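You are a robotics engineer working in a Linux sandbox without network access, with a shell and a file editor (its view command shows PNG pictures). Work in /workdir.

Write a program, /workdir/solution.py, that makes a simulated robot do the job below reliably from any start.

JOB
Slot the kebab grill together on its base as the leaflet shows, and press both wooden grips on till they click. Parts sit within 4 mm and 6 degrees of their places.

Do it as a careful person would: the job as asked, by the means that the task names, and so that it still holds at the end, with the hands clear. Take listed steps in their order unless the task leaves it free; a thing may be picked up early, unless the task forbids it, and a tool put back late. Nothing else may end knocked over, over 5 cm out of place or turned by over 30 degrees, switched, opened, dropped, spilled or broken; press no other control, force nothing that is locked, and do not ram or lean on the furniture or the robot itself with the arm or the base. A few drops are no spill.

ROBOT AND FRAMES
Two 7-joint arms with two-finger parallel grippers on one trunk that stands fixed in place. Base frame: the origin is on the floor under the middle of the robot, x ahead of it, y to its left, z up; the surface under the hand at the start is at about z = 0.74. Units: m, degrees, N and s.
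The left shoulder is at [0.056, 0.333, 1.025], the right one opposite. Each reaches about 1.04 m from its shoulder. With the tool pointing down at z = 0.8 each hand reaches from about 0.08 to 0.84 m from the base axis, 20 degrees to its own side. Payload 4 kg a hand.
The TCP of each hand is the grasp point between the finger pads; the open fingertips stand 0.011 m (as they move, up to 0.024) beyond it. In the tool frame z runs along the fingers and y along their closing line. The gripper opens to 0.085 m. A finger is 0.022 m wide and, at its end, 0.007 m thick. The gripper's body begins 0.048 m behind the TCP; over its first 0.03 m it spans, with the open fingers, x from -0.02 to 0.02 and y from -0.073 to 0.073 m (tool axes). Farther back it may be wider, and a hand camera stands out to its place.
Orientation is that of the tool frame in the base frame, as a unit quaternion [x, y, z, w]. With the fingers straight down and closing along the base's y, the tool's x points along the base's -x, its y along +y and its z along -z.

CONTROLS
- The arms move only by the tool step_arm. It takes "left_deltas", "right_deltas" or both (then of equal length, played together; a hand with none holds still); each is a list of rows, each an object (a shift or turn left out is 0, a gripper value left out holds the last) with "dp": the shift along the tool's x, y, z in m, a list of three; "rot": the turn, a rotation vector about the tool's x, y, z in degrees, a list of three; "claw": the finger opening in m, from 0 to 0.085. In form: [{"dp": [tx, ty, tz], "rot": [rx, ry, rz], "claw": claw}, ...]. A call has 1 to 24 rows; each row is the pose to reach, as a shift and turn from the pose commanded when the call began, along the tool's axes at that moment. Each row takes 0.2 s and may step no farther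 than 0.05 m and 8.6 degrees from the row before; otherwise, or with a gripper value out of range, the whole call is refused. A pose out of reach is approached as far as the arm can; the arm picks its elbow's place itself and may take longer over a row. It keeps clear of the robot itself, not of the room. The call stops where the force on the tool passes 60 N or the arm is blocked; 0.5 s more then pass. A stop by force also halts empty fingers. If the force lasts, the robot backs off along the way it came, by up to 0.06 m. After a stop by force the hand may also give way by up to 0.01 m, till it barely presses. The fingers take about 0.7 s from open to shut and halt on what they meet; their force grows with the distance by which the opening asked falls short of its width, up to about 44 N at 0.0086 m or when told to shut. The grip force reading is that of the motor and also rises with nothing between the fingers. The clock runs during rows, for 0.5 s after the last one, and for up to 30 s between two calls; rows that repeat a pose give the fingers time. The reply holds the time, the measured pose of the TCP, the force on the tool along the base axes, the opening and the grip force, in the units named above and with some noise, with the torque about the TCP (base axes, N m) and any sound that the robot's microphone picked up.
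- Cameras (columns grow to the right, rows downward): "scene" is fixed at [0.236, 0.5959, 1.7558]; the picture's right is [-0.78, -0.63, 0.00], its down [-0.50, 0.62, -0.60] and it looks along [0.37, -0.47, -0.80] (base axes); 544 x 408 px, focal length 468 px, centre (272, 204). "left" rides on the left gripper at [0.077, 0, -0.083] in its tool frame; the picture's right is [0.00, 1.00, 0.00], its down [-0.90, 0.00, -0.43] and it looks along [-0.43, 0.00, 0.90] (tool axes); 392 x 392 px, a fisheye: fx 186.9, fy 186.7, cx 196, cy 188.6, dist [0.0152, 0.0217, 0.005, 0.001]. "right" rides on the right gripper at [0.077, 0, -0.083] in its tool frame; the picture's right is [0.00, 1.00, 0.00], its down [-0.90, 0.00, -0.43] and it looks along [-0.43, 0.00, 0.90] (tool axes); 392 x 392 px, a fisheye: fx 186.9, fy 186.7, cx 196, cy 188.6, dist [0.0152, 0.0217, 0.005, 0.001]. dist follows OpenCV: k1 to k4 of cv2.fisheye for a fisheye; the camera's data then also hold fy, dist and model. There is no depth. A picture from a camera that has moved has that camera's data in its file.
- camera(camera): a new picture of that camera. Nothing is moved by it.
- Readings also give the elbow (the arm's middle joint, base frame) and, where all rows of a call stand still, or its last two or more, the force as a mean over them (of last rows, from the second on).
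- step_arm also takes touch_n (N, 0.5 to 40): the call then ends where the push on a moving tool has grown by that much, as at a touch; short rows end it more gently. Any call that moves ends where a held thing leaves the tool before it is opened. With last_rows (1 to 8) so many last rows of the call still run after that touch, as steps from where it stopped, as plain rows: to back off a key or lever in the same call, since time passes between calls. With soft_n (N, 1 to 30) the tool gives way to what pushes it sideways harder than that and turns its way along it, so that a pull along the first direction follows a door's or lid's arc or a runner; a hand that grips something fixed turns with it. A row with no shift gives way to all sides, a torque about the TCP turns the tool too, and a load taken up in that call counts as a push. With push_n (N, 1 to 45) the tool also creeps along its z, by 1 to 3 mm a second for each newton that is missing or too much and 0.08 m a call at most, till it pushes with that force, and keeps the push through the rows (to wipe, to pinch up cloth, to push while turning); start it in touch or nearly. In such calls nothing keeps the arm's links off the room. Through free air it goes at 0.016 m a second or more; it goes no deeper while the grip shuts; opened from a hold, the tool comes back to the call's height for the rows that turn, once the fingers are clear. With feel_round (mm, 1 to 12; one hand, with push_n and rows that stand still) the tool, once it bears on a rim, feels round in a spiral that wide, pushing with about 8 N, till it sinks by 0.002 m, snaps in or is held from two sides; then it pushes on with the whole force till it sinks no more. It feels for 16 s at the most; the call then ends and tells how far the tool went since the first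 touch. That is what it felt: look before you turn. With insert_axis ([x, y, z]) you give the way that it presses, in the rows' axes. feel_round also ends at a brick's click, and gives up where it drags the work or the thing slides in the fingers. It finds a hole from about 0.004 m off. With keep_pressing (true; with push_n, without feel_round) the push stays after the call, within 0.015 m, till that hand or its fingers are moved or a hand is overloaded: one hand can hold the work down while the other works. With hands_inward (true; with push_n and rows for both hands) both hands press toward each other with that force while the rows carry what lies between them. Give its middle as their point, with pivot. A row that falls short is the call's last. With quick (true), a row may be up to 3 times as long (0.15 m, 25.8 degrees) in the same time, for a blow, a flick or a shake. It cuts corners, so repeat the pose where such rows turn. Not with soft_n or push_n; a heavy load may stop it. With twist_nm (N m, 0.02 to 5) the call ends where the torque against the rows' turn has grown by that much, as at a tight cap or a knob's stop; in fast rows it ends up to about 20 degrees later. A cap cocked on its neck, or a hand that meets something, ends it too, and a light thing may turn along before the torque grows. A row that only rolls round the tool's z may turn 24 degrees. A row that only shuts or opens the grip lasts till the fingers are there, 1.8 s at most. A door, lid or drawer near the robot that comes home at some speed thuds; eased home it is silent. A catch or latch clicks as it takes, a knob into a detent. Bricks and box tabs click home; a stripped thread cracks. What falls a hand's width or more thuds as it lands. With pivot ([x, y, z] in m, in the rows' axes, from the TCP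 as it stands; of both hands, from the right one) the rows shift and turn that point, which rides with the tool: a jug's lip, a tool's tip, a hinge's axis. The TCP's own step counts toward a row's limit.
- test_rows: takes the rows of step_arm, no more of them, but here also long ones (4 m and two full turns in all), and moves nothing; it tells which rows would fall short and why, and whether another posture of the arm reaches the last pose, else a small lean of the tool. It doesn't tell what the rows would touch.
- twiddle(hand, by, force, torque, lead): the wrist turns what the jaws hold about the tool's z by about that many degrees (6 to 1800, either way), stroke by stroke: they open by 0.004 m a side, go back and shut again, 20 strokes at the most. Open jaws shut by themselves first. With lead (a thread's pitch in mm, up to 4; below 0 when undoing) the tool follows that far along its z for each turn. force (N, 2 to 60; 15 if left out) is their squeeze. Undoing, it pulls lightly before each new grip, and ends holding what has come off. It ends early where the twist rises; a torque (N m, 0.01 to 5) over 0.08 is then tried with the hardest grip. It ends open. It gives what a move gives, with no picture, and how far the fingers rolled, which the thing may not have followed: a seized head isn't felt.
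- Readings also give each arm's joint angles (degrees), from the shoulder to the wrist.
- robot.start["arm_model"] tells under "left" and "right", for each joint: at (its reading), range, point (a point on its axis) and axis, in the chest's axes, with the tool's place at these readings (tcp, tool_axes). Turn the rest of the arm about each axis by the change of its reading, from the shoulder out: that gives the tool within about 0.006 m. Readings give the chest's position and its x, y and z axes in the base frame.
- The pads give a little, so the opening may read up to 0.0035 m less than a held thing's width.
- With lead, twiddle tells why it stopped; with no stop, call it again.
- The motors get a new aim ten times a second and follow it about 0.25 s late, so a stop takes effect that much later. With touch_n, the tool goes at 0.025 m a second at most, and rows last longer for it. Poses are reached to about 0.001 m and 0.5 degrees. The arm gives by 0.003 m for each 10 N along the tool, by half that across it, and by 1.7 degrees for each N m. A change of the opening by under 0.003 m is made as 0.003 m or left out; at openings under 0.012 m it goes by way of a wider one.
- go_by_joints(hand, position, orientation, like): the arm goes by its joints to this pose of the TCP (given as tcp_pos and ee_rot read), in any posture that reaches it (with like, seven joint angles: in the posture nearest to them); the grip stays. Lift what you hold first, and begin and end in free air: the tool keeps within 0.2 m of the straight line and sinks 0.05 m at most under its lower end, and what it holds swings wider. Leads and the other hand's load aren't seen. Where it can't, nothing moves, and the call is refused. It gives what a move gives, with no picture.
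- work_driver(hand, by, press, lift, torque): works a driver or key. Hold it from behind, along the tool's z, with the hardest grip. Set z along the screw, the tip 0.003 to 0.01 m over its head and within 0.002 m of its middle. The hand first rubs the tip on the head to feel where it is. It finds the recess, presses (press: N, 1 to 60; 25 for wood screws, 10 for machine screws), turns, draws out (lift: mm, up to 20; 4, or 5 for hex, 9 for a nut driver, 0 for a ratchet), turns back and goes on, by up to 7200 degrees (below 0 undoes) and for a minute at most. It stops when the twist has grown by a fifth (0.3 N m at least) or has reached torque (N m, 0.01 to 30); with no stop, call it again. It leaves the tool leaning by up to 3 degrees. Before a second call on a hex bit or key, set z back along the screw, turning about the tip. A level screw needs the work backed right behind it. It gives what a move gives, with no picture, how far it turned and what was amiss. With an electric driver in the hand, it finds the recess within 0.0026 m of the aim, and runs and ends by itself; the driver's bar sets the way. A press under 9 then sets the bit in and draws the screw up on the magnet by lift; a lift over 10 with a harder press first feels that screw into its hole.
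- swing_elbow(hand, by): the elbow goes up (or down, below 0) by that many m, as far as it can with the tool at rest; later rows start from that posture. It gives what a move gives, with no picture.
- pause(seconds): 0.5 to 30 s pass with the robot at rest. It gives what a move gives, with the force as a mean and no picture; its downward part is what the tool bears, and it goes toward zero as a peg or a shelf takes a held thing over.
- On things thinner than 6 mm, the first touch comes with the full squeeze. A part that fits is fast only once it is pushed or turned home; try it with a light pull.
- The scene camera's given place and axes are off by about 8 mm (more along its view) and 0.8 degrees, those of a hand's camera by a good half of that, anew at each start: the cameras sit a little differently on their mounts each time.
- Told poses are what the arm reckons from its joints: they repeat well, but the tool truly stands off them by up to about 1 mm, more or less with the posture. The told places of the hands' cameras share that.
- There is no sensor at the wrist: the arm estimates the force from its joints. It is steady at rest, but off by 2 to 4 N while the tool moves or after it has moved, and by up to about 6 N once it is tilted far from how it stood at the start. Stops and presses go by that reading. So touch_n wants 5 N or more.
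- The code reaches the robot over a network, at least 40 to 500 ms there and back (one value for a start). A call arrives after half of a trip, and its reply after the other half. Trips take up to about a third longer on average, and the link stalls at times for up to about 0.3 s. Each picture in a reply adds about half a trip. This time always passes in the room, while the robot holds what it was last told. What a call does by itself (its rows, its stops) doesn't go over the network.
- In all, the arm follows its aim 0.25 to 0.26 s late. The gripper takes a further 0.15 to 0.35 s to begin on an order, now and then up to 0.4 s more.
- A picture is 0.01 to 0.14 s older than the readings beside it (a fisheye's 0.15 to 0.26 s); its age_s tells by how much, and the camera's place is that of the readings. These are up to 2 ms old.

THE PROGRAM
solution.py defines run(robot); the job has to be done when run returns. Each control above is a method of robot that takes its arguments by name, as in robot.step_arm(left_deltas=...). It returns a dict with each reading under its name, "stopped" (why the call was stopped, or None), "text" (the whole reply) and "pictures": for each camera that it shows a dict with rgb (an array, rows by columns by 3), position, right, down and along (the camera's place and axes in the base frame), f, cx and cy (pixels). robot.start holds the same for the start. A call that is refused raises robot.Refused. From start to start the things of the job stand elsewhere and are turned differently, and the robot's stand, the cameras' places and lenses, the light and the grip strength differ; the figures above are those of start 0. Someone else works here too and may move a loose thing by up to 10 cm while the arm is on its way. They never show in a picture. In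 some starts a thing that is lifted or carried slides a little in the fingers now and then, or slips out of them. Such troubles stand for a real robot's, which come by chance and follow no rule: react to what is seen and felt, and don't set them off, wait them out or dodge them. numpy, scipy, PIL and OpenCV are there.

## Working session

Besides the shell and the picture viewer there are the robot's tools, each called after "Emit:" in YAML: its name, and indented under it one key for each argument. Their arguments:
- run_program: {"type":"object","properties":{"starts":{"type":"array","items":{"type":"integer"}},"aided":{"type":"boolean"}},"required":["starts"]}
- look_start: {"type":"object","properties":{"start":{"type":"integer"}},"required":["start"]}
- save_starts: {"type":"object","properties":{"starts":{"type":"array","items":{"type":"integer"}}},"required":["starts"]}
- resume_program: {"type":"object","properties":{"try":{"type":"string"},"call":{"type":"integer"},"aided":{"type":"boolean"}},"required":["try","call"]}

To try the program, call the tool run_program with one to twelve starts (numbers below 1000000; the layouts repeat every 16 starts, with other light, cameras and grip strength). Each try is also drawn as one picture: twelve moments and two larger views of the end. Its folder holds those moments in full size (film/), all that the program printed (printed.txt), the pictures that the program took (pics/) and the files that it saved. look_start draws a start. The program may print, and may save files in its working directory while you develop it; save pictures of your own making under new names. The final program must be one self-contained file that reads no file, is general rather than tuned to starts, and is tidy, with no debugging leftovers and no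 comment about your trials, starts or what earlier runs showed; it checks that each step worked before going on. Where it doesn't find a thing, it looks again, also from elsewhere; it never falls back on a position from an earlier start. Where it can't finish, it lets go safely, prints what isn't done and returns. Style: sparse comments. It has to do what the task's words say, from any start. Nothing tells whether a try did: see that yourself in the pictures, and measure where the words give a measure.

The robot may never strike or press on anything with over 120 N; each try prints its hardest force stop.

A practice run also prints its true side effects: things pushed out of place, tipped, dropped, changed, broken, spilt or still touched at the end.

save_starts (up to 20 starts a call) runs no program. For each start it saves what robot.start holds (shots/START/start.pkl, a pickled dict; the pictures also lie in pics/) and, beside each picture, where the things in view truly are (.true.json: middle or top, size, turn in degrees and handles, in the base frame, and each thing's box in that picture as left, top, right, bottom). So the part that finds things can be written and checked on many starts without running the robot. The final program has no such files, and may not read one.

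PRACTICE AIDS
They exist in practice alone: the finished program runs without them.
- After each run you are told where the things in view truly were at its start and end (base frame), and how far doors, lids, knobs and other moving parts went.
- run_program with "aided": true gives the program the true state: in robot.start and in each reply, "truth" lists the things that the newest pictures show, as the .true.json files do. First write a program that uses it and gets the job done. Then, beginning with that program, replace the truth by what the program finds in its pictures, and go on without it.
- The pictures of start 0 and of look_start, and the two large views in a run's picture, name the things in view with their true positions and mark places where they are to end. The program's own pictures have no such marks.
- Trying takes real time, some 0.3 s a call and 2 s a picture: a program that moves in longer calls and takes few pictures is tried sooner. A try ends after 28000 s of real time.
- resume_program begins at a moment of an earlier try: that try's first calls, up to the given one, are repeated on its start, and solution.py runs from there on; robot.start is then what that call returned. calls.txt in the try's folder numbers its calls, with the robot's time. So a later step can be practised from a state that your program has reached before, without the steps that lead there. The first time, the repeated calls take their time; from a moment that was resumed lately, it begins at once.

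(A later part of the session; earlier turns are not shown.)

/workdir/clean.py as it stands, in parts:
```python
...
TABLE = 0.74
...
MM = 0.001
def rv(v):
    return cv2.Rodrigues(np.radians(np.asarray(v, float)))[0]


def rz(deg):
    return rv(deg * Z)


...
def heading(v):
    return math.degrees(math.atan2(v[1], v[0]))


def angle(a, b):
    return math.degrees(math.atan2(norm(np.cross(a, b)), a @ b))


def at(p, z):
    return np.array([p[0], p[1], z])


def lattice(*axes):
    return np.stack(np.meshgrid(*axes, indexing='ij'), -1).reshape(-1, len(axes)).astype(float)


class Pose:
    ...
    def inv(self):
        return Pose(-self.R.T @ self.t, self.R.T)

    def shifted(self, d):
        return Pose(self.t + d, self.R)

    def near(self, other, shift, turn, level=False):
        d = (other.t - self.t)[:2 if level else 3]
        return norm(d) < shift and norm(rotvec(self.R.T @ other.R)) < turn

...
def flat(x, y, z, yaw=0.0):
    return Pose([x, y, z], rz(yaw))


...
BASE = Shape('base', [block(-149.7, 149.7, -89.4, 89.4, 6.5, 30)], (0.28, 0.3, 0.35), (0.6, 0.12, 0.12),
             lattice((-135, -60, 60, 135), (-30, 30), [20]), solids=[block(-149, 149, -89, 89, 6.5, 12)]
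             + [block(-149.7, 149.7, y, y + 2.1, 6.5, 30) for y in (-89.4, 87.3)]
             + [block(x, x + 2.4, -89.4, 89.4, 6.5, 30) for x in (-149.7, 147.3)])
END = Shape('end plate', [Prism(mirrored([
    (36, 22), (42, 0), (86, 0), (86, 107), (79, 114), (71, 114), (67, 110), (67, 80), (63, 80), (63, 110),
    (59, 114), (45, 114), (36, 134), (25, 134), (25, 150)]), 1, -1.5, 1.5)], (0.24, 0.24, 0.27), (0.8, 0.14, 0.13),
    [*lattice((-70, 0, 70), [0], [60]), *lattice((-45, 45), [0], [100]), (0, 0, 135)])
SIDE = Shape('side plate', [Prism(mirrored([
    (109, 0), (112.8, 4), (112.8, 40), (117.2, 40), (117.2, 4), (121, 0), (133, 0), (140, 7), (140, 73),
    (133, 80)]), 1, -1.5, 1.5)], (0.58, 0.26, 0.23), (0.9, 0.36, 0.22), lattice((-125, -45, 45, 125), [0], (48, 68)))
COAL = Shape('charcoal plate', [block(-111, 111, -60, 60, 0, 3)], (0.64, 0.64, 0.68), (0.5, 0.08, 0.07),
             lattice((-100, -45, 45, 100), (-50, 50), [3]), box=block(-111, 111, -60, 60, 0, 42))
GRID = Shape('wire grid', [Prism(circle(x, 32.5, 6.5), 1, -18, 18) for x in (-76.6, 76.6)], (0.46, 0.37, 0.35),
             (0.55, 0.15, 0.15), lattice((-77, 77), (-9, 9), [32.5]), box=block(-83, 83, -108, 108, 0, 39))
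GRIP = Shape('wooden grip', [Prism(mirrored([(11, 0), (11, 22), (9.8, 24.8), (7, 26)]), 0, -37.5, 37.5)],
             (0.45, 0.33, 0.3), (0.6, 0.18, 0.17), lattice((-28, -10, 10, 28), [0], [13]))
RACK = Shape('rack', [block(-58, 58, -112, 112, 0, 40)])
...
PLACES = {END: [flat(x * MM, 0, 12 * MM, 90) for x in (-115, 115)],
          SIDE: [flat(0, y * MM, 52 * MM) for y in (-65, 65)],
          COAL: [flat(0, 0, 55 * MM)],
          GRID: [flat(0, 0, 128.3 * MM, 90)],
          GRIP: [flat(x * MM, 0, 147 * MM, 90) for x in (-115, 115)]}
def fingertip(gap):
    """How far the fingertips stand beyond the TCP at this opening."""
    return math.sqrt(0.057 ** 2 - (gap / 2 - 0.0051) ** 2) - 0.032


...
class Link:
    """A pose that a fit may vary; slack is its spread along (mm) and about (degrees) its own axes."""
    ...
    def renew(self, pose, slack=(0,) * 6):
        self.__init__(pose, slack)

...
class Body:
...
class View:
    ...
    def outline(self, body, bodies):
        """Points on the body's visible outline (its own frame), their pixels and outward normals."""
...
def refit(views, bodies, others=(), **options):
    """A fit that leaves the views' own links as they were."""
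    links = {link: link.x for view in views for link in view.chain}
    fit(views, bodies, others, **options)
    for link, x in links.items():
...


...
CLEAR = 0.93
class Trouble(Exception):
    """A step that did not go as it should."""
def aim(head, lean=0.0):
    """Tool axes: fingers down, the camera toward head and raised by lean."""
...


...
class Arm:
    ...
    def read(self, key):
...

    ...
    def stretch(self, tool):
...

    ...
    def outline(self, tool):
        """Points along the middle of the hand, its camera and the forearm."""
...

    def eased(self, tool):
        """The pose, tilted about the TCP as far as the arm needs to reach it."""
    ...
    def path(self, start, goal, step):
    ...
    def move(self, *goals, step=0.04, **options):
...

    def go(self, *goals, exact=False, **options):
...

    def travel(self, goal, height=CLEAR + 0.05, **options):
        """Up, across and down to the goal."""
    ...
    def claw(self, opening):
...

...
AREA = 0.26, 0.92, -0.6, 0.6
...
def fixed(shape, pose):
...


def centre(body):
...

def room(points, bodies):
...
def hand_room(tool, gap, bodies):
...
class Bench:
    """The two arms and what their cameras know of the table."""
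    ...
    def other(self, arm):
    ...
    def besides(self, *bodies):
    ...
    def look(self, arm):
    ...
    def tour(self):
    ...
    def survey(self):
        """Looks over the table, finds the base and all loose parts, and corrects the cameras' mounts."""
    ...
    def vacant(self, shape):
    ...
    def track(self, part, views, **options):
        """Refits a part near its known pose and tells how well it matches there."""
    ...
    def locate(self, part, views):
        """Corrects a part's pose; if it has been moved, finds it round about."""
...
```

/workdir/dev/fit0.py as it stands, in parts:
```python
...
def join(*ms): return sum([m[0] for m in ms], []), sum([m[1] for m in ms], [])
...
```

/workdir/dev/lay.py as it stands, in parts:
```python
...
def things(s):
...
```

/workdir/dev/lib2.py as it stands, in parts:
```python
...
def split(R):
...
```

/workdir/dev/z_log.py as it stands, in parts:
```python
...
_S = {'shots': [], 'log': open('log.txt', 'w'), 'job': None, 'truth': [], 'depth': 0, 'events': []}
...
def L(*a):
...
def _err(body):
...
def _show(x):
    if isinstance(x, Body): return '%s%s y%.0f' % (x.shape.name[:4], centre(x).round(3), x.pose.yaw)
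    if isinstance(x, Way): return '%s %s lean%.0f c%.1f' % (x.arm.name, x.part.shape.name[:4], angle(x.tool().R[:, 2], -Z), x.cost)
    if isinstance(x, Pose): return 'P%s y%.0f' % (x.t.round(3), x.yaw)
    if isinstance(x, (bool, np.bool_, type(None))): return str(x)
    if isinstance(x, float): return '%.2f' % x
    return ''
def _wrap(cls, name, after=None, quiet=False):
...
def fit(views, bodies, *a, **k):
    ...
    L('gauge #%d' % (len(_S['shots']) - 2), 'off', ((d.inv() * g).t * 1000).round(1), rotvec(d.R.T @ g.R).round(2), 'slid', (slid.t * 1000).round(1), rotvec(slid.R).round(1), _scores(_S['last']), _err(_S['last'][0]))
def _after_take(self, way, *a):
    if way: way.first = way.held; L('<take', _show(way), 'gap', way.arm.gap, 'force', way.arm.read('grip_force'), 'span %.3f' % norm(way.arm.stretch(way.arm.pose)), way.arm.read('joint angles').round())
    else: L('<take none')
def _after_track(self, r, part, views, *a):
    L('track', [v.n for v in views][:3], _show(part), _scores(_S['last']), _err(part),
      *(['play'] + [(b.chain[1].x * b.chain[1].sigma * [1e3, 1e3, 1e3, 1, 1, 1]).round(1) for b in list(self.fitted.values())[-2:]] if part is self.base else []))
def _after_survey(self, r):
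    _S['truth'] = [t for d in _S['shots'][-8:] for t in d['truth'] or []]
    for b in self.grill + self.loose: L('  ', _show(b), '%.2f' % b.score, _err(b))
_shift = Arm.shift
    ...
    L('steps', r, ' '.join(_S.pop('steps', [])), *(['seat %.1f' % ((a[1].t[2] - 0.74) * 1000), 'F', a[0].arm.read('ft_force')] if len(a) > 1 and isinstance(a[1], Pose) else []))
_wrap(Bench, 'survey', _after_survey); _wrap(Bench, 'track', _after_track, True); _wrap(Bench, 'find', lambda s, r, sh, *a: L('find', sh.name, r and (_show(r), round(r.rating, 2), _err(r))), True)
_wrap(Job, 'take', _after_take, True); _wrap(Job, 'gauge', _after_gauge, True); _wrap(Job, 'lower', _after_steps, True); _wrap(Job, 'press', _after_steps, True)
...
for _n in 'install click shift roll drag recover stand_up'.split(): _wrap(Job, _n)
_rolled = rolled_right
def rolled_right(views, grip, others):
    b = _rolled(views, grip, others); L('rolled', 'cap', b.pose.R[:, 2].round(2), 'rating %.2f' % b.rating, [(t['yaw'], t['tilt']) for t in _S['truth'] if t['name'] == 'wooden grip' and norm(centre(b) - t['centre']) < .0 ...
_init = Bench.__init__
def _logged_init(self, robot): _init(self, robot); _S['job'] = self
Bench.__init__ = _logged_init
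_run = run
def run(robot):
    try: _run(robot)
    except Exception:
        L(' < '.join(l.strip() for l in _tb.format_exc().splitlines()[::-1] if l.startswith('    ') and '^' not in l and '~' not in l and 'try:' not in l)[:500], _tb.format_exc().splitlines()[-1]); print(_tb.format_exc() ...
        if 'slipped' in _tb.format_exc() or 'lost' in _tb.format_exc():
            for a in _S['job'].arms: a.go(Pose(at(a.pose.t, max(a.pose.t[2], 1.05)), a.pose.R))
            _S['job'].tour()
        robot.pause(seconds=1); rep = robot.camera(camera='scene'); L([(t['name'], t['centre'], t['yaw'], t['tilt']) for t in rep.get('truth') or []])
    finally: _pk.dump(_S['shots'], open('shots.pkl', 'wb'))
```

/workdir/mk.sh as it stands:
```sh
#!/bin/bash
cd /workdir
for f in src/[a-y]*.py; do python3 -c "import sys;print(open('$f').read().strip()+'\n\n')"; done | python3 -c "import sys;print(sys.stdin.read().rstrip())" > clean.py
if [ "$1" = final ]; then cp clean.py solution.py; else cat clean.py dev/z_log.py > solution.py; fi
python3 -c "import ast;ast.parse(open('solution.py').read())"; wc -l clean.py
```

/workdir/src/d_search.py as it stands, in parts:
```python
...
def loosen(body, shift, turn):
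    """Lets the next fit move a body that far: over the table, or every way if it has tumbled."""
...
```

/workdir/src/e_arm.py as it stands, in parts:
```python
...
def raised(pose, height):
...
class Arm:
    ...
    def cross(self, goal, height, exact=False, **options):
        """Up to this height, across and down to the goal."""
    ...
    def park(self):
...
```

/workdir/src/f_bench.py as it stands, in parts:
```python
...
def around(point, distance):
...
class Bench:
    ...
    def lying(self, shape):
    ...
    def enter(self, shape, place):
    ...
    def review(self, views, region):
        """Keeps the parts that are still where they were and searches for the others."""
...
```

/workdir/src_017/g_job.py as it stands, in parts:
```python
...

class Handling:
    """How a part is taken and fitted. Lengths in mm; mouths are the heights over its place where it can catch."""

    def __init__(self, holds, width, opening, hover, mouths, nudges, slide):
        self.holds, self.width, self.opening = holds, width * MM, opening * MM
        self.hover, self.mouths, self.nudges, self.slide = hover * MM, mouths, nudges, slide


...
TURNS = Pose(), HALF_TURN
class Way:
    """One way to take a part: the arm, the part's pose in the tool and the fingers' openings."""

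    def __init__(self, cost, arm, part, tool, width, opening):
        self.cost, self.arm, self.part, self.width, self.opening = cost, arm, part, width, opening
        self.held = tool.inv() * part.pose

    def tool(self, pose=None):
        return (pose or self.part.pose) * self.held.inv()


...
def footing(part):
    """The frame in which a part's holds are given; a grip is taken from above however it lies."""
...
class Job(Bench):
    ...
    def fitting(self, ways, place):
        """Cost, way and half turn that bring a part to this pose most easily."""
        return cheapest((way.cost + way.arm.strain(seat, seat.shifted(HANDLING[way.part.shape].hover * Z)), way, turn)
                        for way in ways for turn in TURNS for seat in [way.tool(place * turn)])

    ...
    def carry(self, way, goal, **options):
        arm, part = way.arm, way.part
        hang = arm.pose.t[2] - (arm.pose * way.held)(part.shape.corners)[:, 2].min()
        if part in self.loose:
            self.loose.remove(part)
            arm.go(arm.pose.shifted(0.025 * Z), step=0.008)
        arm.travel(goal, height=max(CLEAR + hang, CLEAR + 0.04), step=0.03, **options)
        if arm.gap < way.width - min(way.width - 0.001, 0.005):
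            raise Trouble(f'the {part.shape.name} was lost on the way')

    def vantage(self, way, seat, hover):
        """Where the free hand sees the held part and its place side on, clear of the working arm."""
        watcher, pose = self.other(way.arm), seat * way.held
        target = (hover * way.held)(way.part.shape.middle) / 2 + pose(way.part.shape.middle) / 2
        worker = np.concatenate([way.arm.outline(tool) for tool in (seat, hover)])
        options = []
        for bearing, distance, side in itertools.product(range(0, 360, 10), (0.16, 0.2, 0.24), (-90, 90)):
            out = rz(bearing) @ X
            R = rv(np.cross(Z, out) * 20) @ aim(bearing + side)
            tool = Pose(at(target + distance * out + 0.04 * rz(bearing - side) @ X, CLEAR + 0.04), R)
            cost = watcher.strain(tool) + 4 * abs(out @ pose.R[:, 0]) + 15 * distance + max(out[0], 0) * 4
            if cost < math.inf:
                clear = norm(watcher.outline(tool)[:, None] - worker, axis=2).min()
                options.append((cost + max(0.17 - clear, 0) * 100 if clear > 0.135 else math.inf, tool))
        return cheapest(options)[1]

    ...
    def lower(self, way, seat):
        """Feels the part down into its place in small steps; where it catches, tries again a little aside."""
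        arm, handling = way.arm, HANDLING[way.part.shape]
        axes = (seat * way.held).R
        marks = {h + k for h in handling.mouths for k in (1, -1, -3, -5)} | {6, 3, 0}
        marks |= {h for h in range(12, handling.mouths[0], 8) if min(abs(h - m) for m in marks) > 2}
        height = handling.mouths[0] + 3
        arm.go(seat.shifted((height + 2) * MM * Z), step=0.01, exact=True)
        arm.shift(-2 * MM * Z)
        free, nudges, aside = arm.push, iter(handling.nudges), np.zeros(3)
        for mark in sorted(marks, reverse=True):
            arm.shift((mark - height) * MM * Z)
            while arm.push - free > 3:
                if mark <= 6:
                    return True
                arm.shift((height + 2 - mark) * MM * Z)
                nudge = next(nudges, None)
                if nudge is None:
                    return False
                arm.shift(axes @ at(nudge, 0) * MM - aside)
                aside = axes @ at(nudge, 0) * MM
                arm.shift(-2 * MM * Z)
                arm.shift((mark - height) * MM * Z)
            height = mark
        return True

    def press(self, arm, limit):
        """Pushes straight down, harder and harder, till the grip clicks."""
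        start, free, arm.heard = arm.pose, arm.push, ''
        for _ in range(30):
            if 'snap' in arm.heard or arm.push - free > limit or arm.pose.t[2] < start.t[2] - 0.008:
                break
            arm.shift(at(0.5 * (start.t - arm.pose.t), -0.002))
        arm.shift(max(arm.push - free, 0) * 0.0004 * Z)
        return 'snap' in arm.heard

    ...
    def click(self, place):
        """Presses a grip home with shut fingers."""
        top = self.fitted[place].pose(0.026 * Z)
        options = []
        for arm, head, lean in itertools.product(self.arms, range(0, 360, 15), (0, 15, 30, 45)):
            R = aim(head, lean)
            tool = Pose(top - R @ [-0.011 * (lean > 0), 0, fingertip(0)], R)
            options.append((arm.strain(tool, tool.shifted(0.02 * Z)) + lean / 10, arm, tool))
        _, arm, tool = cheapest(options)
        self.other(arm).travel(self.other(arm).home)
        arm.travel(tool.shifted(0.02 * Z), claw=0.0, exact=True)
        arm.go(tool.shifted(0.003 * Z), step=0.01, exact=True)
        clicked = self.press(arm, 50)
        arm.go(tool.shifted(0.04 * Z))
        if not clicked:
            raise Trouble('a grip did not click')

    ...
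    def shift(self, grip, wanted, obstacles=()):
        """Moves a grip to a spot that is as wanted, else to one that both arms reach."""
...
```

```bash
cd /workdir; cat > src/g_hand.py <<'EOF'
# Taking, carrying and fitting one part

Hold = collections.namedtuple('Hold', 'cost tool width opening')
# hover and mouths: the heights over its place at which a part is sighted, and where it can catch (mm).
# nudges: shifts to try where it catches (mm). slide: how far it may sit off in the fingers.
Handling = collections.namedtuple('Handling', 'holds hover mouths nudges slide')


def holds(x, y, z, yaw, leans, width, opening, cost=0.0, spare=2.0):
    """Tool poses that put the pads on one spot of a part, the fingertips clear of the table. Lengths in mm."""
    found = []
    for lean in leans:
        sin, cos = math.sin(math.radians(lean)), math.cos(math.radians(lean))
        height = max(z * MM, fingertip(width * MM) * cos + 0.011 * abs(sin) + spare * MM)
        tool = flat(x * MM, y * MM, 0, yaw) * Pose([-0.012 * sin, 0, height], aim(0, lean))
        found.append(Hold(cost + abs(lean) / 20, tool, width * MM, opening * MM))
    return found


CROSS = np.array([(1, 0), (-1, 0), (0, 1), (0, -1)])
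PLATE_SLIDE = 4, 0.3, 4, 0.25, 3, 0.2
WIRE_HOLDS = [hold for x in (0, -18, 18, -34, 34) for y in (0, -26.5, 26.5, -53, 53)
              for hold in holds(x, y, 0, 0, [0], 56.5, 70, abs(x) / 12 + abs(y) / 40, spare=0.7)]
HANDLE_HOLDS = [hold for x in (-76.6, 76.6) for hold in holds(x, 0, 36, 90, range(0, 31, 10), 13, 36)]
HANDLING = {
    END: Handling(holds(0, 0, 134, 0, range(0, 41, 10), 3, 28), 40, (24, 18),
                  [(1.3, 0), (-1.3, 0), (2.6, 0), (-2.6, 0)], PLATE_SLIDE),
    SIDE: Handling([hold for x in (0, -45, 45) for hold in holds(x, 0, 64, 0, range(0, 36, 7), 3, 28, abs(x) / 9)],
                   88, (74, 40, 34), [(0, 1), (0, -1), (1.5, 0), (-1.5, 0)], PLATE_SLIDE),
    COAL: Handling(holds(0, 0, 36, 0, range(0, 31, 10), 3, 30), 120, (107, 77), 2 * CROSS, (4, 0.5, 3, 0.7, 3, 0.5)),
    GRID: Handling(HANDLE_HOLDS, 46, (34,), 3 * CROSS, (0.7, 2, 3, 1, 3, 0.5)),
    GRIP: Handling(holds(0, 0, 27, 0, range(0, 51, 10), 22, 46), 27, (15,), 0.8 * CROSS, (1, 0.3, 2, 0.5, 0.6, 0.3))}


class Way:
    """One way to take a part: the arm, the part's pose in the tool and the fingers' openings."""

    def __init__(self, cost, arm, part, tool, hold):
        self.cost, self.arm, self.part, self.width, self.opening = cost, arm, part, hold.width, hold.opening
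        self.held = tool.inv() * part.pose
        self.origin = self.goal = None

    def tool(self, pose=None):
        return (pose or self.part.pose) * self.held.inv()

    @property
    def gripped(self):
        return abs(self.arm.gap - self.width) < min(self.width - 0.001, 0.0045)


def cheapest(options):
    return min((option for option in options if option[0] < math.inf), key=lambda option: option[0], default=None)


class Hands(Bench):
    def __init__(self, robot):
        super().__init__(robot)
        self.way, self.misses, self.spot = None, [], None

    def ways(self, part, choice=None, obstacles=None):
        obstacles = self.besides(part) if obstacles is None else obstacles
        frame = footing(part)
        for hold, turn in itertools.product(choice or HANDLING[part.shape].holds, TURNS):
            tool = frame * turn * hold.tool
            strains = [arm.strain(tool, tool.shifted(0.025 * Z)) for arm in self.arms]
            clear = min(strains) < math.inf and hand_room(tool, hold.opening, obstacles)
            cost = hold.cost + max(0.015 - clear, 0) * 100 + sum(tool.near(miss, 0.015, 15) for miss in self.misses)
            for arm, strain in zip(self.arms, strains):
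                if clear > 0.003 and strain < math.inf:
                    yield Way(cost + strain, arm, part, tool, hold)

    def fitting(self, ways, pose):
        """Cost, way and half turn that bring a part to this pose most easily."""
        options = []
        for way, turn in itertools.product(ways, TURNS):
            seat = way.tool(pose * turn)
            hover = seat.shifted(HANDLING[way.part.shape].hover * MM * Z)
            options.append((way.cost + way.arm.strain(seat, hover), way, turn))
        return cheapest(options) or (math.inf, None, None)

    def lookout(self, way):
        """A pose of the hand at which its camera has the part in clear view."""
        options = []
        for turn, lean, y in itertools.product((0, -40, 40), (0, 15, 30), (-0.11, 0.11)):
            R = aim(way.tool().yaw + turn, lean)
            aside = centre(way.part) + y * R[:, 1]
            tool = Pose(aside + R[:, 2] * (CLEAR + 0.05 - aside[2]) / R[2, 2], R)
            span = norm(way.arm.stretch(tool))
            options.append((min(way.arm.strain(tool), 9) + (abs(turn) + lean) / 60 + 2 * abs(span - 0.5), tool))
        return cheapest(options)[1]

    def sight(self, way):
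        """Looks at the part from above and from close by; gives the pose over it, unless it lies otherwise."""
        arm, part, reckoned = way.arm, way.part, way.part.pose
        self.other(arm).park()
        arm.travel(self.lookout(way), way.opening)
        views = [self.look(arm)]
        self.locate(part, views)
        if not part.pose.near(reckoned, 0.015, 10):
            return None
        reckoned, up = part.pose, footing(part).R[:, 2]
        rise = up * (((part.pose(part.shape.rim) - way.tool().t) @ up).max() + 0.045)
        arm.travel(way.tool().shifted(rise))
        views.append(self.look(arm))
        if self.track(part, views[1:]) < 0.5 or not part.pose.near(reckoned, 0.008, 5):
            self.misses.append(way.tool(reckoned))
            part.chain[0].renew(reckoned)
            return None
        self.track(part, views)
        if part.shape is GRIP:
            part.chain[0].renew(rolled_right(views, part, self.besides(part)).pose)
        return way.tool().shifted(rise) if part.pose.near(reckoned, 0.01, 20) else None

    def take(self, way):
        self.way, arm = way, way.arm
        over = self.sight(way)
        if not over:
            return False
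        tool = way.tool()
        arm.go(over, exact=True)
        arm.move(tool.shifted(0.003 * Z), step=0.005, touch_n=9)
        if arm.pose.t[2] < tool.t[2] + 0.006:
            arm.go(tool, exact=True)
            arm.claw(max(way.width - 0.009, 0))
            if way.gripped:
                way.origin = tool
                return True
            arm.claw(way.opening)
        self.misses.append(tool)
        arm.go(over)
        return False

    def carry(self, way, goal, height=None):
        arm, part = way.arm, way.part
        if part in self.loose:
            self.loose.remove(part)
            arm.go(arm.pose.shifted(0.025 * footing(part).R[:, 2]), step=0.008)
        hang = max(tool.t[2] - (tool * way.held)(part.shape.rim)[:, 2].min() for tool in (arm.pose, goal))
        arm.cross(goal, height or CLEAR + max(hang, 0.04), step=0.03)
        if not way.gripped:
            raise Trouble(f'the {part.shape.name} was lost on the way')

    def release(self, way, opening):
        way.origin = None
        way.arm.claw(opening)

    def vantage(self, way, seat, hover):
        """Where the free hand sees the held part and its place side on, clear of the working arm."""
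        watcher, pose = self.other(way.arm), seat * way.held
        target = pose(way.part.shape.middle)
        worker = np.concatenate([way.arm.outline(tool) for tool in (seat, hover)])
        options = []
        for bearing, distance, side in itertools.product(range(0, 360, 10), (0.16, 0.2, 0.24, 0.3), (-90, 90)):
            out = rz(bearing) @ X
            R = rv(np.cross(Z, out) * 20) @ aim(bearing + side)
            tool = Pose(at(target + distance * out + 0.04 * rz(bearing - side) @ X, CLEAR + 0.04), R)
            cost = watcher.strain(tool) + 4 * abs(out @ pose.R[:, 0]) + 15 * distance + max(out[0], 0) * 4
            if cost < math.inf:
                clear = norm(watcher.outline(tool)[:, None] - worker, axis=2).min()
                options.append((cost + max(0.17 - clear, 0) * 100 if clear > 0.135 else math.inf, tool))
        if not cheapest(options):
            raise Trouble('the free hand cannot get a view of the place')
        return cheapest(options)[1]

    def aimed_place(self, shape, place):
        """Where a part has to go as the end plates really stand."""
        nominal = self.base.pose * place
        if shape is END:
            return nominal
        ends = [self.fitted[socket].pose for socket in PLACES[END]]
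        height = {SIDE: 0.1, COAL: 0.11, GRID: 0.07, GRIP: 0.15}[shape] * Z
        if shape is GRIP:
            end = ends[PLACES[GRIP].index(place)]
            return flat(*end(height)[:2], nominal.t[2], end.yaw)
        a, b = (end(height) for end in ends)
        return flat(*((a + b) / 2)[:2], self.base.pose.t[2], heading(b - a)) * place

    def watch(self, arm):
        """Pictures from both hands, with the grill refitted to them."""
        views = [self.look(arm), self.look(self.other(arm))]
        views[1].tool.renew(views[1].tool.pose, (1.5, 1.5, 1.5, 0.3, 0.3, 0.3))
        if self.track(self.base, views, reaches=(8, 5, 3, 2)) < 0.5:
            self.locate(self.base, views)
        return views

    def gauge(self, way, place, turn):
        """Sees how the part sits in the fingers; gives the tool pose at which it is home."""
        arm, shape = way.arm, way.part.shape
        views = self.watch(arm)
        pivot, tries = Pose(way.held.inv()(0.012 * Z)), []
        for x, z, pitch in (0, 0, 0), (0, -10, 0), (12, 0, 0), (-12, 0, 0), (0, 0, 7), (0, 0, -7):
            slid = Pose([x * MM, 0, z * MM], rv(pitch * Y))
            part = Body(shape, views[0].tool, Link(way.held * pivot * slid, HANDLING[shape].slide), Link(pivot.inv()))
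            refit(views, [part], self.besides(), reaches=(8, 5, 3, 2))
            part.rating = part.score - 0.15 * bool(tries)
            tries.append(part)
            if part.score > 0.8:
                break
        part = max(tries, key=lambda body: body.rating)
        fit(views, [part, loosen(self.base, 4, 2), *self.fitted.values()], self.loose, reaches=(4, 2.5, 2))
        way.held = views[0].tool.pose.inv() * part.pose
        return arm.pose * views[0].tool.pose.inv() * way.tool(self.aimed_place(shape, place) * turn)

    def lower(self, way, seat):
        """Feels the part down into its place in small steps; where it catches, tries again a little aside."""
        arm, handling = way.arm, HANDLING[way.part.shape]
        nudges = [(seat * way.held).R @ at(nudge, 0) * MM for nudge in handling.nudges]
        height, aside = handling.mouths[0] + 6, np.zeros(3)
        arm.go(seat.shifted((height + 2) * MM * Z), step=0.01, exact=True)
        arm.shift(-2 * MM * Z)
        free = arm.push
        while height > 0:
            ahead = max(mouth for mouth in (*handling.mouths, 3) if mouth < height + 6)
            step = np.clip(height - ahead - 3, 2, 8)
            arm.shift(-step * MM * Z)
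            height -= step
            if arm.push - free > 3.5:
                if height <= 8 or not nudges:
                    break
                arm.shift(8 * MM * Z)
                arm.shift(nudges[0] - aside)
                arm.shift(-2 * MM * Z)
                height, aside = height + 6, nudges.pop(0)
        return height <= 8

    def insert(self, way, place):
        """Brings the held part over its place and into it, watched by the other hand."""
        arm, watcher, up = way.arm, self.other(way.arm), HANDLING[way.part.shape].hover * MM * Z
        turn = self.fitting([way], self.base.pose * place)[2] or Pose()
        seat = way.tool(self.base.pose * place * turn)
        for _ in range(6):
            hover = seat.shifted(up)
            if not all(arm.eased(tool).near(tool, 1, 1) for tool in (seat, hover)):
                raise Trouble('the grill is out of reach')
            if way.part in self.loose or not hover.near(arm.pose, 0.025, 12):
                watcher.park()
                self.carry(way, hover)
                watcher.travel(self.vantage(way, seat, hover), 0.0)
            arm.go(hover, step=0.01, exact=True)
            seat = self.gauge(way, place, turn)
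            if seat.shifted(up).near(hover, 0.006, 2):
                base = self.base.pose
                if self.lower(way, seat) and self.watch(arm) and base.near(self.base.pose, 0.008, 3):
                    return
                arm.go(raised(arm.pose, hover.t[2]), step=0.005)
        raise Trouble(f'the {way.part.shape.name} does not go in')

    def press(self, arm, limit):
        """Pushes straight down, harder and harder, till the grip clicks."""
        start, free, arm.heard = arm.pose, arm.push, ''
        for _ in range(30):
            if 'snap' in arm.heard or arm.push - free > limit or arm.pose.t[2] < start.t[2] - 0.012:
                break
            arm.shift(at(0.5 * (start.t - arm.pose.t), -0.002))
        arm.shift(max(arm.push - free, 0) * 0.0004 * Z)
        return 'snap' in arm.heard

    def install(self, way, place):
        arm, shape = way.arm, way.part.shape
        if not self.take(way):
            return
        self.insert(way, place)
        clicked = shape is not GRIP or self.press(arm, 30)
        self.release(way, way.width + 0.014)
        arm.go(raised(arm.pose, CLEAR + 0.04), step=0.02, exact=True)
        part = self.enter(shape, place)
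        self.watch(arm)
        if part.score < 0.35 or not part.pose.near(self.base.pose * place, 0.004, 5):
            del self.fitted[place]
            raise Trouble(f'the {shape.name} does not sit right')
        self.unclicked += [] if clicked else [place]
        self.other(arm).park()

    def click(self, place):
        """Presses a grip home with shut fingers."""
        top = self.fitted[place].pose(0.026 * Z)
        options = []
        for arm, head, lean in itertools.product(self.arms, range(0, 360, 15), (0, 15, 30, 45)):
            R = aim(head, lean)
            tool = Pose(top - R @ [-0.011 * (lean > 0), 0, fingertip(0)], R)
            options.append((min(arm.strain(tool, tool.shifted(0.02 * Z)), 99) + lean / 10, arm, tool))
        _, arm, tool = cheapest(options)
        self.other(arm).park()
        arm.travel(tool.shifted(0.03 * Z), 0.0)
        arm.move(tool, step=0.003, touch_n=7)
        clicked = self.press(arm, 48)
        arm.go(tool.shifted(0.04 * Z))
        if not clicked:
            raise Trouble('a grip did not click')
        self.unclicked.remove(place)

    def let_go(self):
        """Puts back what is still held and parks both hands."""
        way, self.way = self.way, None
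        if way:
            with contextlib.suppress(Trouble, self.robot.Refused):
                self.other(way.arm).park()
                if way.origin and way.gripped:
                    self.carry(way, way.origin.shifted(0.05 * Z))
                    way.arm.move(way.origin, step=0.003, touch_n=7)
            self.spot = way.arm.pose.t
            if way.origin and way.gripped:
                self.release(way, way.opening)
        for arm in self.arms:
            with contextlib.suppress(Trouble, self.robot.Refused):
                arm.park()
EOF
git_dummy=1; cat > src/h_job.py <<'EOF'
# The job

RIM_HOLDS = [hold for spot in [(x, y, 42, 0) for x in range(-80, 81, 20) for y in (-88.4, 88.4)]
             + [(x, y, 42, 90) for x in (-148.5, 148.5) for y in (-20, 0, 20)]
             for hold in holds(*spot, (0, 15, 30, 45), 3, 24)]
ROLL_HOLDS = holds(0, 0, 0, 90, [-25], 76, 85)


def grip_holds(grip):
    """All holds that serve to move a grip about, also where it lies close to something."""
    width = 26 if 45 < grip.pose.tilt < 135 else 22
    return (holds(0, 0, 27, 0, range(0, 51, 10), width, 46) + holds(0, 0, 0, 90, range(-30, 46, 15), 76, 85, 3)
            + [hold for x in (-24, 24) for hold in holds(x, 0, 27, 0, range(-45, 46, 15), width, 40, 3)])


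class Job(Hands):
    def spots(self, grip, obstacles):
        """Free poses for a grip on the table as it is rolled now: roomy, near and well away from the edge first."""
        found = []
        for point in lattice(np.arange(0.3, 0.72, 0.025), np.arange(-0.5, 0.35, 0.025)):
            depth = cv2.pointPolygonTest(self.ground, tuple(point), True)
            clear = room(at(point, TABLE + 0.02)[None], obstacles)
            if depth > 0.02 and clear > 0.03:
                found.append((0.3 * norm(point - centre(grip)[:2]) - 3 * min(clear, 0.12) - min(depth, 0.12), *point))
        for (_, x, y), yaw in itertools.product(sorted(found), range(0, 360, 30)):
            pose = flat(x, y, TABLE, yaw) * footing(grip).inv() * grip.pose
            if room(pose(GRIP.hull), obstacles) > 0.018:
                yield fixed(GRIP, pose)

    def setting(self, grip, wanted, obstacles):
        """A way to move a grip to a spot that is as wanted, else to one that both arms reach."""
        def shared(spot):
            return len({way.arm for way in self.ways(spot, grip_holds(spot)[:6], obstacles) if way.cost < 1.5}) == 2

        ways = sorted(self.ways(grip, grip_holds(grip)), key=lambda way: way.cost)[:6]
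        for test in (wanted, shared) if ways else ():
            for spot in self.spots(grip, obstacles):
                able = [way for way in ways if way.arm.strain(way.tool(spot.pose)) < 1.5]
                for way in able if able and test(spot) else ():
                    if hand_room(way.tool(spot.pose), way.opening, self.besides(grip)) > 0.008:
                        way.goal = spot.pose
                        return way
        return None

    def rolling(self, grip, obstacles, limit=2.0):
        """A way to take a grip by its ends and give it a quarter turn toward upright."""
        options = []
        for way in () if grip.tumbled else self.ways(grip, ROLL_HOLDS, obstacles):
            forward = rz(way.tool().yaw) @ X
            R = rv(90 * np.cross(forward, Z)) @ grip.pose.R
            way.goal = Pose(at(centre(grip) - R @ GRIP.middle, TABLE - (GRIP.rim @ R[2]).min()), R)
            tools = way.tool(), way.tool(way.goal), way.tool(way.goal).shifted(0.04 * Z)
            cost = way.arm.strain(*tools)
            if (forward @ grip.pose.R[:, 2] > -0.5 and cost < limit
                    and min(hand_room(tool, way.opening, obstacles) for tool in tools) > 0.03):
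                options.append((cost + way.cost, way))
        return options and cheapest(options)[1]

    def headroom(self, way, goal):
        """The lowest height at which hand and grip pass everything on their way."""
        arm, obstacles = way.arm, self.besides(way.part)
        for height in np.arange(max(arm.pose.t[2], goal.t[2]) + 0.03, CLEAR + 0.05, 0.015):
            tools = map(arm.eased, arm.path(raised(arm.pose, height), raised(goal, height), 0.02))
            if all(min(hand_room(tool, way.width, obstacles), room((tool * way.held)(GRIP.hull), obstacles)) > 0.018
                   for tool in tools):
                return height
        return None

    def relay(self, way):
        """Puts a grip down again at the way's goal."""
        if self.take(way):
            arm, goal = way.arm, way.tool(way.goal)
            self.carry(way, goal.shifted(0.02 * Z), self.headroom(way, goal))
            arm.move(goal, step=0.003, touch_n=7)
            self.release(way, way.opening)
            self.loose.append(fixed(GRIP, way.goal))
            arm.go(arm.pose.shifted(0.04 * Z), step=0.02)

    def advance_grip(self):
        """Fits a grip that stands upright in reach, or else brings one a step nearer to that."""
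        def fitting(grip):
            options = [(*self.fitting(self.ways(grip, obstacles=obstacles), self.base.pose * place), place)
                       for place in self.vacant(GRIP)]
            return cheapest(option for option in options if option[0] < 7)

        for grip in sorted(self.lying(GRIP)[::-1], key=lambda grip: grip.pose.tilt > 45):
            obstacles = self.besides(grip)
            if grip.pose.tilt > 45:
                way = self.rolling(grip, obstacles) or self.setting(
                    grip, lambda spot: self.rolling(spot, obstacles, 0.8), obstacles)
            elif option := fitting(grip):
                return self.install(option[1], option[3])
            else:
                way = self.setting(grip, fitting, obstacles)
            if way:
                return self.relay(way)
        raise Trouble('no grip is in reach')

    def worst_strain(self, base, ways):
        """The strain of the hardest step that is left, were the base at this pose."""
        worst = 0.0
        for shape, parts in ways.items():
            table = [[self.fitting(part, base * place)[0] for place in self.vacant(shape)] for part in parts]
            worst = max(worst, min(max((row[k] for k, row in enumerate(rows)), default=0)
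                                   for rows in itertools.permutations(table)))
            if worst == math.inf:
                break
        return worst

    def base_goal(self):
        """If a place is hard to reach, the nearest free pose of the base at which none is."""
        ways = {shape: [list(self.ways(part, obstacles=[])) for part in self.lying(shape)]
                for shape in (GRID, END, SIDE, COAL)}
        grip = fixed(GRIP, Pose())
        ways[GRIP] = [[Way(hold.cost, self.arms[1], grip, hold.tool, hold) for hold in HANDLING[GRIP].holds]] * 2
        for part in itertools.chain(*ways.values()):
            least = min((way.cost for way in part), default=0)
            for way in part:
                way.cost = 0.5 * (way.cost - least)
        obstacles = [body for body in self.besides(*self.grill) if body.shape is not GRIP]
        options = [(self.worst_strain(self.base.pose, ways) - 0.7, None)]
        for d in sorted(lattice(np.arange(-0.2, 0.021, 0.01), np.arange(-0.1, 0.101, 0.01), [0]), key=norm):
            if options[-1][0] < 2.2 + 10 * norm(d):
                break
            goal = self.base.pose.shifted(d)
            if norm(d) > 0.015 and room(goal(BASE.hull), obstacles) > 0.012:
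                options.append((self.worst_strain(goal, ways) + 10 * norm(d), goal))
        return (cheapest(options) or [None, None])[1]

    def drag_base(self, goal):
        """Slides the base over the table, pinching its rim where the pull passes near its middle."""
        pull = at(goal.t - self.base.pose.t, 0)
        options = []
        for way in self.ways(self.base, RIM_HOLDS):
            lever = way.tool()(0.012 * Z) - centre(self.base)
            options.append((way.cost + way.arm.strain(way.tool(goal)) + 60 * abs(np.cross(lever, pull)[2]) / norm(pull)
                            + (lever @ pull < 0), way))
        if not cheapest(options):
            raise Trouble('the base is out of reach')
        way = cheapest(options)[1]
        if self.take(way):
            way.origin = None
            try:
                way.arm.go(way.arm.pose.shifted(pull), step=0.008)
            finally:
                self.release(way, way.opening)
            self.base.chain[0].renew(self.base.pose.shifted(pull))
            way.arm.travel(self.lookout(way))
            self.locate(self.base, [self.look(way.arm)])

    def make_room(self):
        """One step toward having the base in reach and no grip in its way; true once that is so."""
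        goal = self.base_goal()
        swept = [fixed(BASE, Pose(t, self.base.pose.R))
                 for t in np.linspace(self.base.pose.t, (goal or self.base.pose).t, 4)]
        built = [fixed(shape, swept[-1].pose * place) for shape in PLACES for place in PLACES[shape]]

        def clear(grip):
            ways = self.ways(grip, grip_holds(grip), [swept[-1], *built, *self.furniture])
            return room(grip.pose(GRIP.hull), swept) > (0.015 if goal else 0) and any(way.cost < 2.5 for way in ways)

        for grip in self.lying(GRIP):
            way = not clear(grip) and self.setting(grip, clear, swept + built + self.besides(grip))
            if way:
                return self.relay(way)
        return not goal or self.drag_base(goal)

    def step(self):
        """Does the next thing that the leaflet calls for, or what has to come before it."""
        if self.unclicked:
            return self.click(self.unclicked[0])
        shape = next(shape for shape in PLACES if self.vacant(shape))
        if not self.lying(shape):
            raise Trouble(f'the {shape.name} is not to be seen')
        if not self.fitted and not self.make_room():
            return None
        if shape is GRIP:
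            return self.advance_grip()
        table = {(part, place): self.fitting(self.ways(part), self.base.pose * place)
                 for part in self.lying(shape) for place in self.vacant(shape)}
        options = [(cost - 9 * part.tumbled + sum(min(table[key][0], 20) for key in table if not {part, place} & {*key}),
                    way, place) for (part, place), (cost, way, _) in table.items()]
        if not cheapest(options):
            raise Trouble(f'the {shape.name} is out of reach')
        return self.install(*cheapest(options)[1:])

    def undone(self):
        return ([f'{shape.name} not fitted' for shape in PLACES for _ in self.vacant(shape)]
                + ['wooden grip not clicked home'] * len(self.unclicked))

    def work(self, attempt, setbacks):
        views = self.tour(attempt)
        if self.ground is None:
            self.survey(views)
        else:
            self.review(views, around(self.spot, 0.09 + 0.05 * setbacks) if self.spot is not None else AREA)
        idle = 0
        while left := self.undone():
            self.step()
            idle = idle + 1 if self.undone() == left else 0
            if idle > 12:
                raise Trouble('the work makes no headway')


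def run(robot):
    job, setbacks = Job(robot), 0
    for attempt in itertools.count():
        left = job.undone()
        try:
            job.work(attempt, setbacks)
        except (Trouble, robot.Refused) as trouble:
            print(f'Setback: {trouble}')
        finally:
            job.let_go()
        setbacks = setbacks + 1 if job.undone() == left else 1
        if not job.undone() or setbacks > 5:
            break
    print('Not done: ' + ', '.join(job.undone()) if job.undone() else 'The grill is put together.')
EOF
rm src/g_job.py
python3 - <<'EOF'
p='/workdir/dev/z_log.py'; s=open(p).read()
a=s.index("_wrap(Bench, 'survey'"); b=s.index("_rolled = rolled_right")
s=s[:a]+'''_wrap(Bench, 'survey', lambda s, r, v: _after_survey(s, r)); _wrap(Bench, 'review', lambda s, r, *a: _after_survey(s, r)); _wrap(Bench, 'track', _after_track, True)
_wrap(Bench, 'find', lambda s, r, sh, *a: s.ground is not None and L('find', sh.name, r and (_show(r), '%.2f' % r.rating, _err(r))), True)
_wrap(Bench, 'find_fallen', lambda s, r, sh, *a: L('fallen', sh.name, r and (_show(r), '%.2f' % r.rating, r.tumbled, _err(r))), True)
_wrap(Hands, 'take', _after_take, True); _wrap(Hands, 'gauge', _after_gauge, True); _wrap(Hands, 'lower', _after_steps, True); _wrap(Hands, 'press', _after_steps, True)
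for _n in ('base_goal', 'vantage', 'headroom'): _wrap(Job, _n, None, True)
for _n in 'install click relay drag_base let_go'.split(): _wrap(Job, _n)
_work = Job.work
def _logged_work(self, *a):
    try: _work(self, *a)
    except Exception as e:
        L('SETBACK', repr(e), _truth_now(self.robot) if _S['truth'] else ''); raise
Job.work = _logged_work
def _truth_now(robot):
    return [(t['name'][-10:], t['centre'], t['yaw'], t['tilt']) for t in robot.camera(camera='scene').get('truth') or [] if t['name'] in _NAMES]
'''+s[b:]
a=s.index("def _after_take"); b=s.index("def _after_track")
s=s[:a]+'''def _after_take(self, ok, way):
    if ok: way.first = way.held; L('<take', _show(way), 'gap', way.arm.gap, 'force', way.arm.read('grip_force'), 'span %.3f' % norm(way.arm.stretch(way.arm.pose)), way.arm.read('joint angles').round())
    else: L('<take none', len(self.misses), 'gap', way.arm.gap)
'''+s[b:]
s=s.replace("'%s %s lean%.0f c%.1f' % (x.arm.name, x.part.shape.name[:4],","'%s %s lean%.0f c%.1f' % (x.arm.name, _show(x.part) + ' w%.0f ' % (x.width * 1000) + _show(x.goal),")
s=s.replace("if isinstance(x, (bool, np.bool_, type(None))): return str(x)","if isinstance(x, (bool, np.bool_)): return str(x)")
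a=s.index("        if 'slipped' in _tb"); b=s.index("    finally: _pk.dump")
s=s[:a]+s[b:]
s=s.replace("    _S['truth'] = [t for d in _S['shots'][-8:] for t in d['truth'] or []]\n","")
s=s.replace("_init = Bench.__init__\ndef _logged_init(self, robot): _init(self, robot); _S['job'] = self\nBench.__init__ = _logged_init","""_init = Bench.__init__
def _logged_init(self, robot): _init(self, robot); _S['job'] = self
Bench.__init__ = _logged_init
_tour = Bench.tour
def _logged_tour(self, n):
    r = _tour(self, n); _S['truth'] = [t for d in _S['shots'][-8:] for t in d['truth'] or []]; L('tour', len(_S['shots']) - 8); return r
Bench.tour = _logged_tour""")
open(p,'w').write(s)
EOF
cat > dev/t9.py <<'EOF'
# offline planning test on true layouts
import sys,pickle,time; sys.path.insert(0,'/workdir'); sys.path.insert(0,'/workdir/dev')
from clean import *
from lay import things
np.set_printoptions(suppress=True,linewidth=200,precision=3)
NAMES={'grill base':BASE,'grill end plate':END,'grill side plate':SIDE,'charcoal plate':COAL,'wire grid':GRID,'wooden grip':GRIP}
def true_pose(t):
    sh=NAMES[t['name']]; c=np.array(t['centre'])
    if sh is BASE: return flat(c[0],c[1],0.74,t['yaw'])
    R=rz(t['yaw']+(90 if sh in(END,GRID,GRIP) else 0))
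    if sh is GRIP and t['tilt']>45: R=rz(t['yaw'])@rv([0,90,0])@rz(90)
    return Pose(c-R@sh.middle,R)
class Rb: pass
def make(k):
    r=Rb(); r.start=pickle.load(open(f'/workdir/shots/{k}/start.pkl','rb')); j=Job(r)
    T=[t for t in things(k) if t['name'] in NAMES]
    if len(T)<9: T=[t for t in things(k+16) if t['name'] in NAMES]
    B=[fixed(NAMES[t['name']],true_pose(t)) for t in T]
    j.base=[b for b in B if b.shape is BASE][0]; j.loose=[b for b in B if b.shape is not BASE]
    plates=[b for b in B if b.shape in(END,SIDE)]; m=np.mean([centre(b) for b in plates],0)
    j.furniture=[fixed(RACK,flat(*m[:2],TABLE,plates[0].pose.yaw))]
    j.ground=cv2.convexHull(np.concatenate([b.pose(b.shape.rim) for b in j.besides()])[:,:2].astype(np.float32))
    return j
def lean(w): return angle(w.tool().R[:,2],-Z)
def simulate(j,out):
    def relay(way):
        Arm.pose=property(lambda s: way.tool()); h=j.headroom(way,way.tool(way.goal))
        j.loose.remove(way.part); j.loose.append(fixed(GRIP,way.goal)); out.append('%s%s%.0f>%s^%.0f'%('roll' if not way.goal.tilt>45 and way.part.pose.tilt>45 else 'sh%.0f'%(way.width*1e3),way.arm.name[0].upper(),lean(way),centre(j.loose[-1])[:2].round(2),((h or 1)-TABLE)*100))
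    def drag(goal):
        class Stop(Exception): pass
        def tk(w): out.append('DRAG%s%s%.0f'%((goal.t-j.base.pose.t)[:2].round(2),w.arm.name[0].upper(),lean(w))); raise Stop
        j.take=tk
        try: Job.drag_base(j,goal)
        except Stop: pass
        j.base.chain[0].renew(goal)
    def install(way,place):
        part=way.part; c,_,turn=j.fitting([way],j.base.pose*place); seat=way.tool(j.base.pose*place*turn)
        v=j.vantage(way,seat,seat.shifted(HANDLING[part.shape].hover*MM*Z)); d=v.t-seat.t
        out.append('%s%s%.0f(%.1f)'%(part.shape.name[:3],way.arm.name[0].upper(),lean(way),c))
        j.loose.remove(part); j.enter(part.shape,place)
    j.relay,j.drag_base,j.install=relay,drag,install
    try:
        for n in range(25):
            if not j.undone(): break
            j.step()
        else: out.append('LOOP')
    except Trouble as e: out.append('FAIL %r'%e)
if __name__=='__main__':
  for k in eval(sys.argv[1]):
    j=make(k); out=['%2d'%k]; t0=time.time(); simulate(j,out)
    print(' '.join(out),'%.0fs'%(time.time()-t0),flush=True)
EOF
./mk.sh; export OMP_NUM_THREADS=1; (timeout 560 python3 dev/t9.py "range(0,8)" > /tmp/a.txt 2>&1 &  timeout 560 python3 dev/t9.py "range(8,16)" > /tmp/b.txt 2>&1; wait); cat /tmp/a.txt /tmp/b.txt
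```

```text
1431 clean.py
 0 sh26L0>[0.7  0.18]^9 sh26R0>[ 0.6  -0.15]^6 DRAG[-0.11 -0.  ]L0 endL40(3.1) endL0(2.3) sidL0(0.3) sidL7(0.8) chaR0(0.0) wirR0(0.0) sh26R0>[ 0.6  -0.25]^6 rollR25>[ 0.6  -0.25]^5 wooR0(0.0) sh26L10>[ 0.58 -0.2 ]^22 sh26R0>[ 0.6  -0.25]^6 rollR25>[ 0.6  -0.25]^5 wooR30(3.0) 14s
 1 endL0(0.0) endL0(0.0) sidL0(0.3) sidL0(0.3) chaR0(0.0) wirR0(0.0) sh26R0>[ 0.55 -0.27]^12 rollR25>[ 0.55 -0.27]^5 wooR0(0.0) sh26R0>[ 0.55 -0.27]^22 rollR25>[ 0.55 -0.27]^5 wooR10(1.0) 3s
 2 sh26R20>[ 0.65 -0.27]^9 sh26R0>[ 0.52 -0.07]^6 endL30(2.1) endL10(2.8) sidR28(3.9) sidL0(0.7) chaR10(0.5) wirR0(0.0) sh26R30>[ 0.6  -0.42]^19 rollR25>[ 0.6  -0.42]^5 wooR0(0.0) sh26R0>[ 0.63 -0.32]^6 rollR25>[ 0.63 -0.32]^5 wooR20(1.0) 3s
 3 sh26R0>[ 0.68 -0.25]^9 DRAG[-0.07 -0.  ]L0 endL0(0.0) endL20(4.1) sidL0(0.3) sidL35(3.2) chaR10(0.5) wirR0(0.1) sh26R0>[ 0.63 -0.3 ]^7 rollR25>[ 0.63 -0.3 ]^5 wooR0(0.0) sh26R10>[ 0.6 -0.3]^22 rollR25>[ 0.6 -0.3]^5 wooR20(1.0) 6s
 4 endL0(0.0) endL0(0.0) sidL0(0.3) sidL0(0.3) chaR0(0.0) wirR0(0.0) sh26R0>[ 0.5  -0.25]^6 rollR25>[ 0.5  -0.25]^5 wooR0(0.0) sh26L0>[ 0.48 -0.2 ]^22 rollR25>[ 0.48 -0.2 ]^5 wooR10(0.5) 2s
 5 endL0(0.0) endL0(0.0) sidL0(0.3) sidL0(0.3) chaR10(0.5) wirR0(0.0) sh26R10>[ 0.48 -0.2 ]^19 rollR25>[ 0.48 -0.2 ]^5 wooR0(0.0) sh26R0>[0.38 0.15]^6 rollR25>[0.38 0.15]^5 wooL0(0.0) 2s
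 6 endL0(0.0) endL20(2.9) sidL0(0.3) sidL35(4.1) chaL10(1.2) wirR20(1.2) sh26R20>[ 0.63 -0.17]^22 rollR25>[ 0.63 -0.17]^5 wooR10(0.8) sh26L10>[ 0.58 -0.15]^18 rollR25>[ 0.58 -0.15]^5 wooL20(1.5) 2s
 7 endR20(2.4) endL0(0.0) sidR0(1.7) sidL0(0.4) chaR0(0.0) wirR0(0.0) sh26L0>[ 0.38 -0.25]^6 sh26R0>[ 0.48 -0.42]^7 rollR25>[ 0.48 -0.42]^5 wooR0(0.0) sh26L0>[ 0.4  -0.05]^10 rollL25>[ 0.4  -0.05]^5 wooR0(0.0) 6s
 8 endL0(0.4) endL0(0.0) sidL0(0.3) sidL0(0.3) chaR10(0.7) wirR0(0.0) sh26L0>[ 0.5  -0.17]^6 rollR25>[ 0.5  -0.17]^5 wooR0(0.4) sh26R10>[ 0.58 -0.1 ]^6 rollR25>[ 0.58 -0.1 ]^5 wooL10(0.5) 2s
 9 DRAG[ 0.   -0.02]L0 endL0(0.0) endL0(0.0) sidL0(0.3) sidL0(0.5) chaR10(0.5) wirR0(0.2) sh26L0>[ 0.5  -0.17]^6 rollR25>[ 0.5  -0.17]^5 wooR0(0.0) sh26L0>[ 0.5  -0.17]^18 rollR25>[ 0.5  -0.17]^5 wooL0(0.7) 2s
10 endL0(0.0) endL0(0.0) sidL0(0.3) sidL0(0.3) chaR0(0.0) wirR0(0.0) sh26L0>[ 0.43 -0.25]^22 sh26R0>[ 0.55 -0.3 ]^6 rollR25>[ 0.55 -0.3 ]^5 wooR0(0.0) sh26R30>[ 0.6  -0.25]^24 rollR25>[ 0.6  -0.25]^5 wooR10(0.9) 7s
11 endL20(1.0) endL0(0.0) sidL0(0.3) sidL28(2.7) chaR20(1.4) wirR0(0.0) sh26R0>[ 0.55 -0.27]^10 rollR25>[ 0.55 -0.27]^5 wooR0(0.0) sh26R0>[ 0.55 -0.27]^12 rollR25>[ 0.55 -0.27]^5 wooR20(1.4) 1s
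12 DRAG[-0.03 -0.02]L0 endL10(0.5) endL0(0.0) sidL0(0.3) sidL7(0.8) chaR0(0.0) wirR0(0.0) sh26R0>[ 0.55 -0.3 ]^13 rollR25>[ 0.55 -0.3 ]^5 wooR0(0.0) sh26R0>[ 0.6  -0.25]^22 rollR25>[ 0.6  -0.25]^5 wooL20(2.5) 4s
13 sh26R20>[ 0.63 -0.12]^12 DRAG[-0.1 -0. ]R0 endL40(3.1) endL0(2.4) sidL7(0.8) sidL0(0.3) chaR10(0.5) wirR0(0.0) sh26R0>[ 0.63 -0.22]^6 rollR25>[ 0.63 -0.22]^5 wooR0(0.0) sh26R0>[ 0.58 -0.2 ]^6 rollR25>[ 0.58 -0.2 ]^5 wooR50(2.5) 6s
14 endL0(0.0) endL10(0.5) sidL0(0.3) sidL14(1.2) chaR10(0.5) wirR0(0.0) sh26R0>[ 0.48 -0.22]^12 rollR25>[ 0.48 -0.22]^5 wooR0(0.0) sh26R0>[ 0.48 -0.22]^9 rollR25>[ 0.48 -0.22]^5 wooR20(1.6) 2s
15 sh26L10>[0.63 0.2 ]^15 DRAG[-0.06 -0.  ]L0 endL0(0.0) endL40(3.1) sidL0(0.3) sidL0(0.3) chaR0(0.4) wirR0(0.0) sh26L20>[ 0.6  -0.22]^22 rollR25>[ 0.6  -0.22]^5 wooR0(0.0) sh26R0>[ 0.53 -0.17]^6 rollR25>[ 0.53 -0.17]^5 wooR40(2.0) 4s
```

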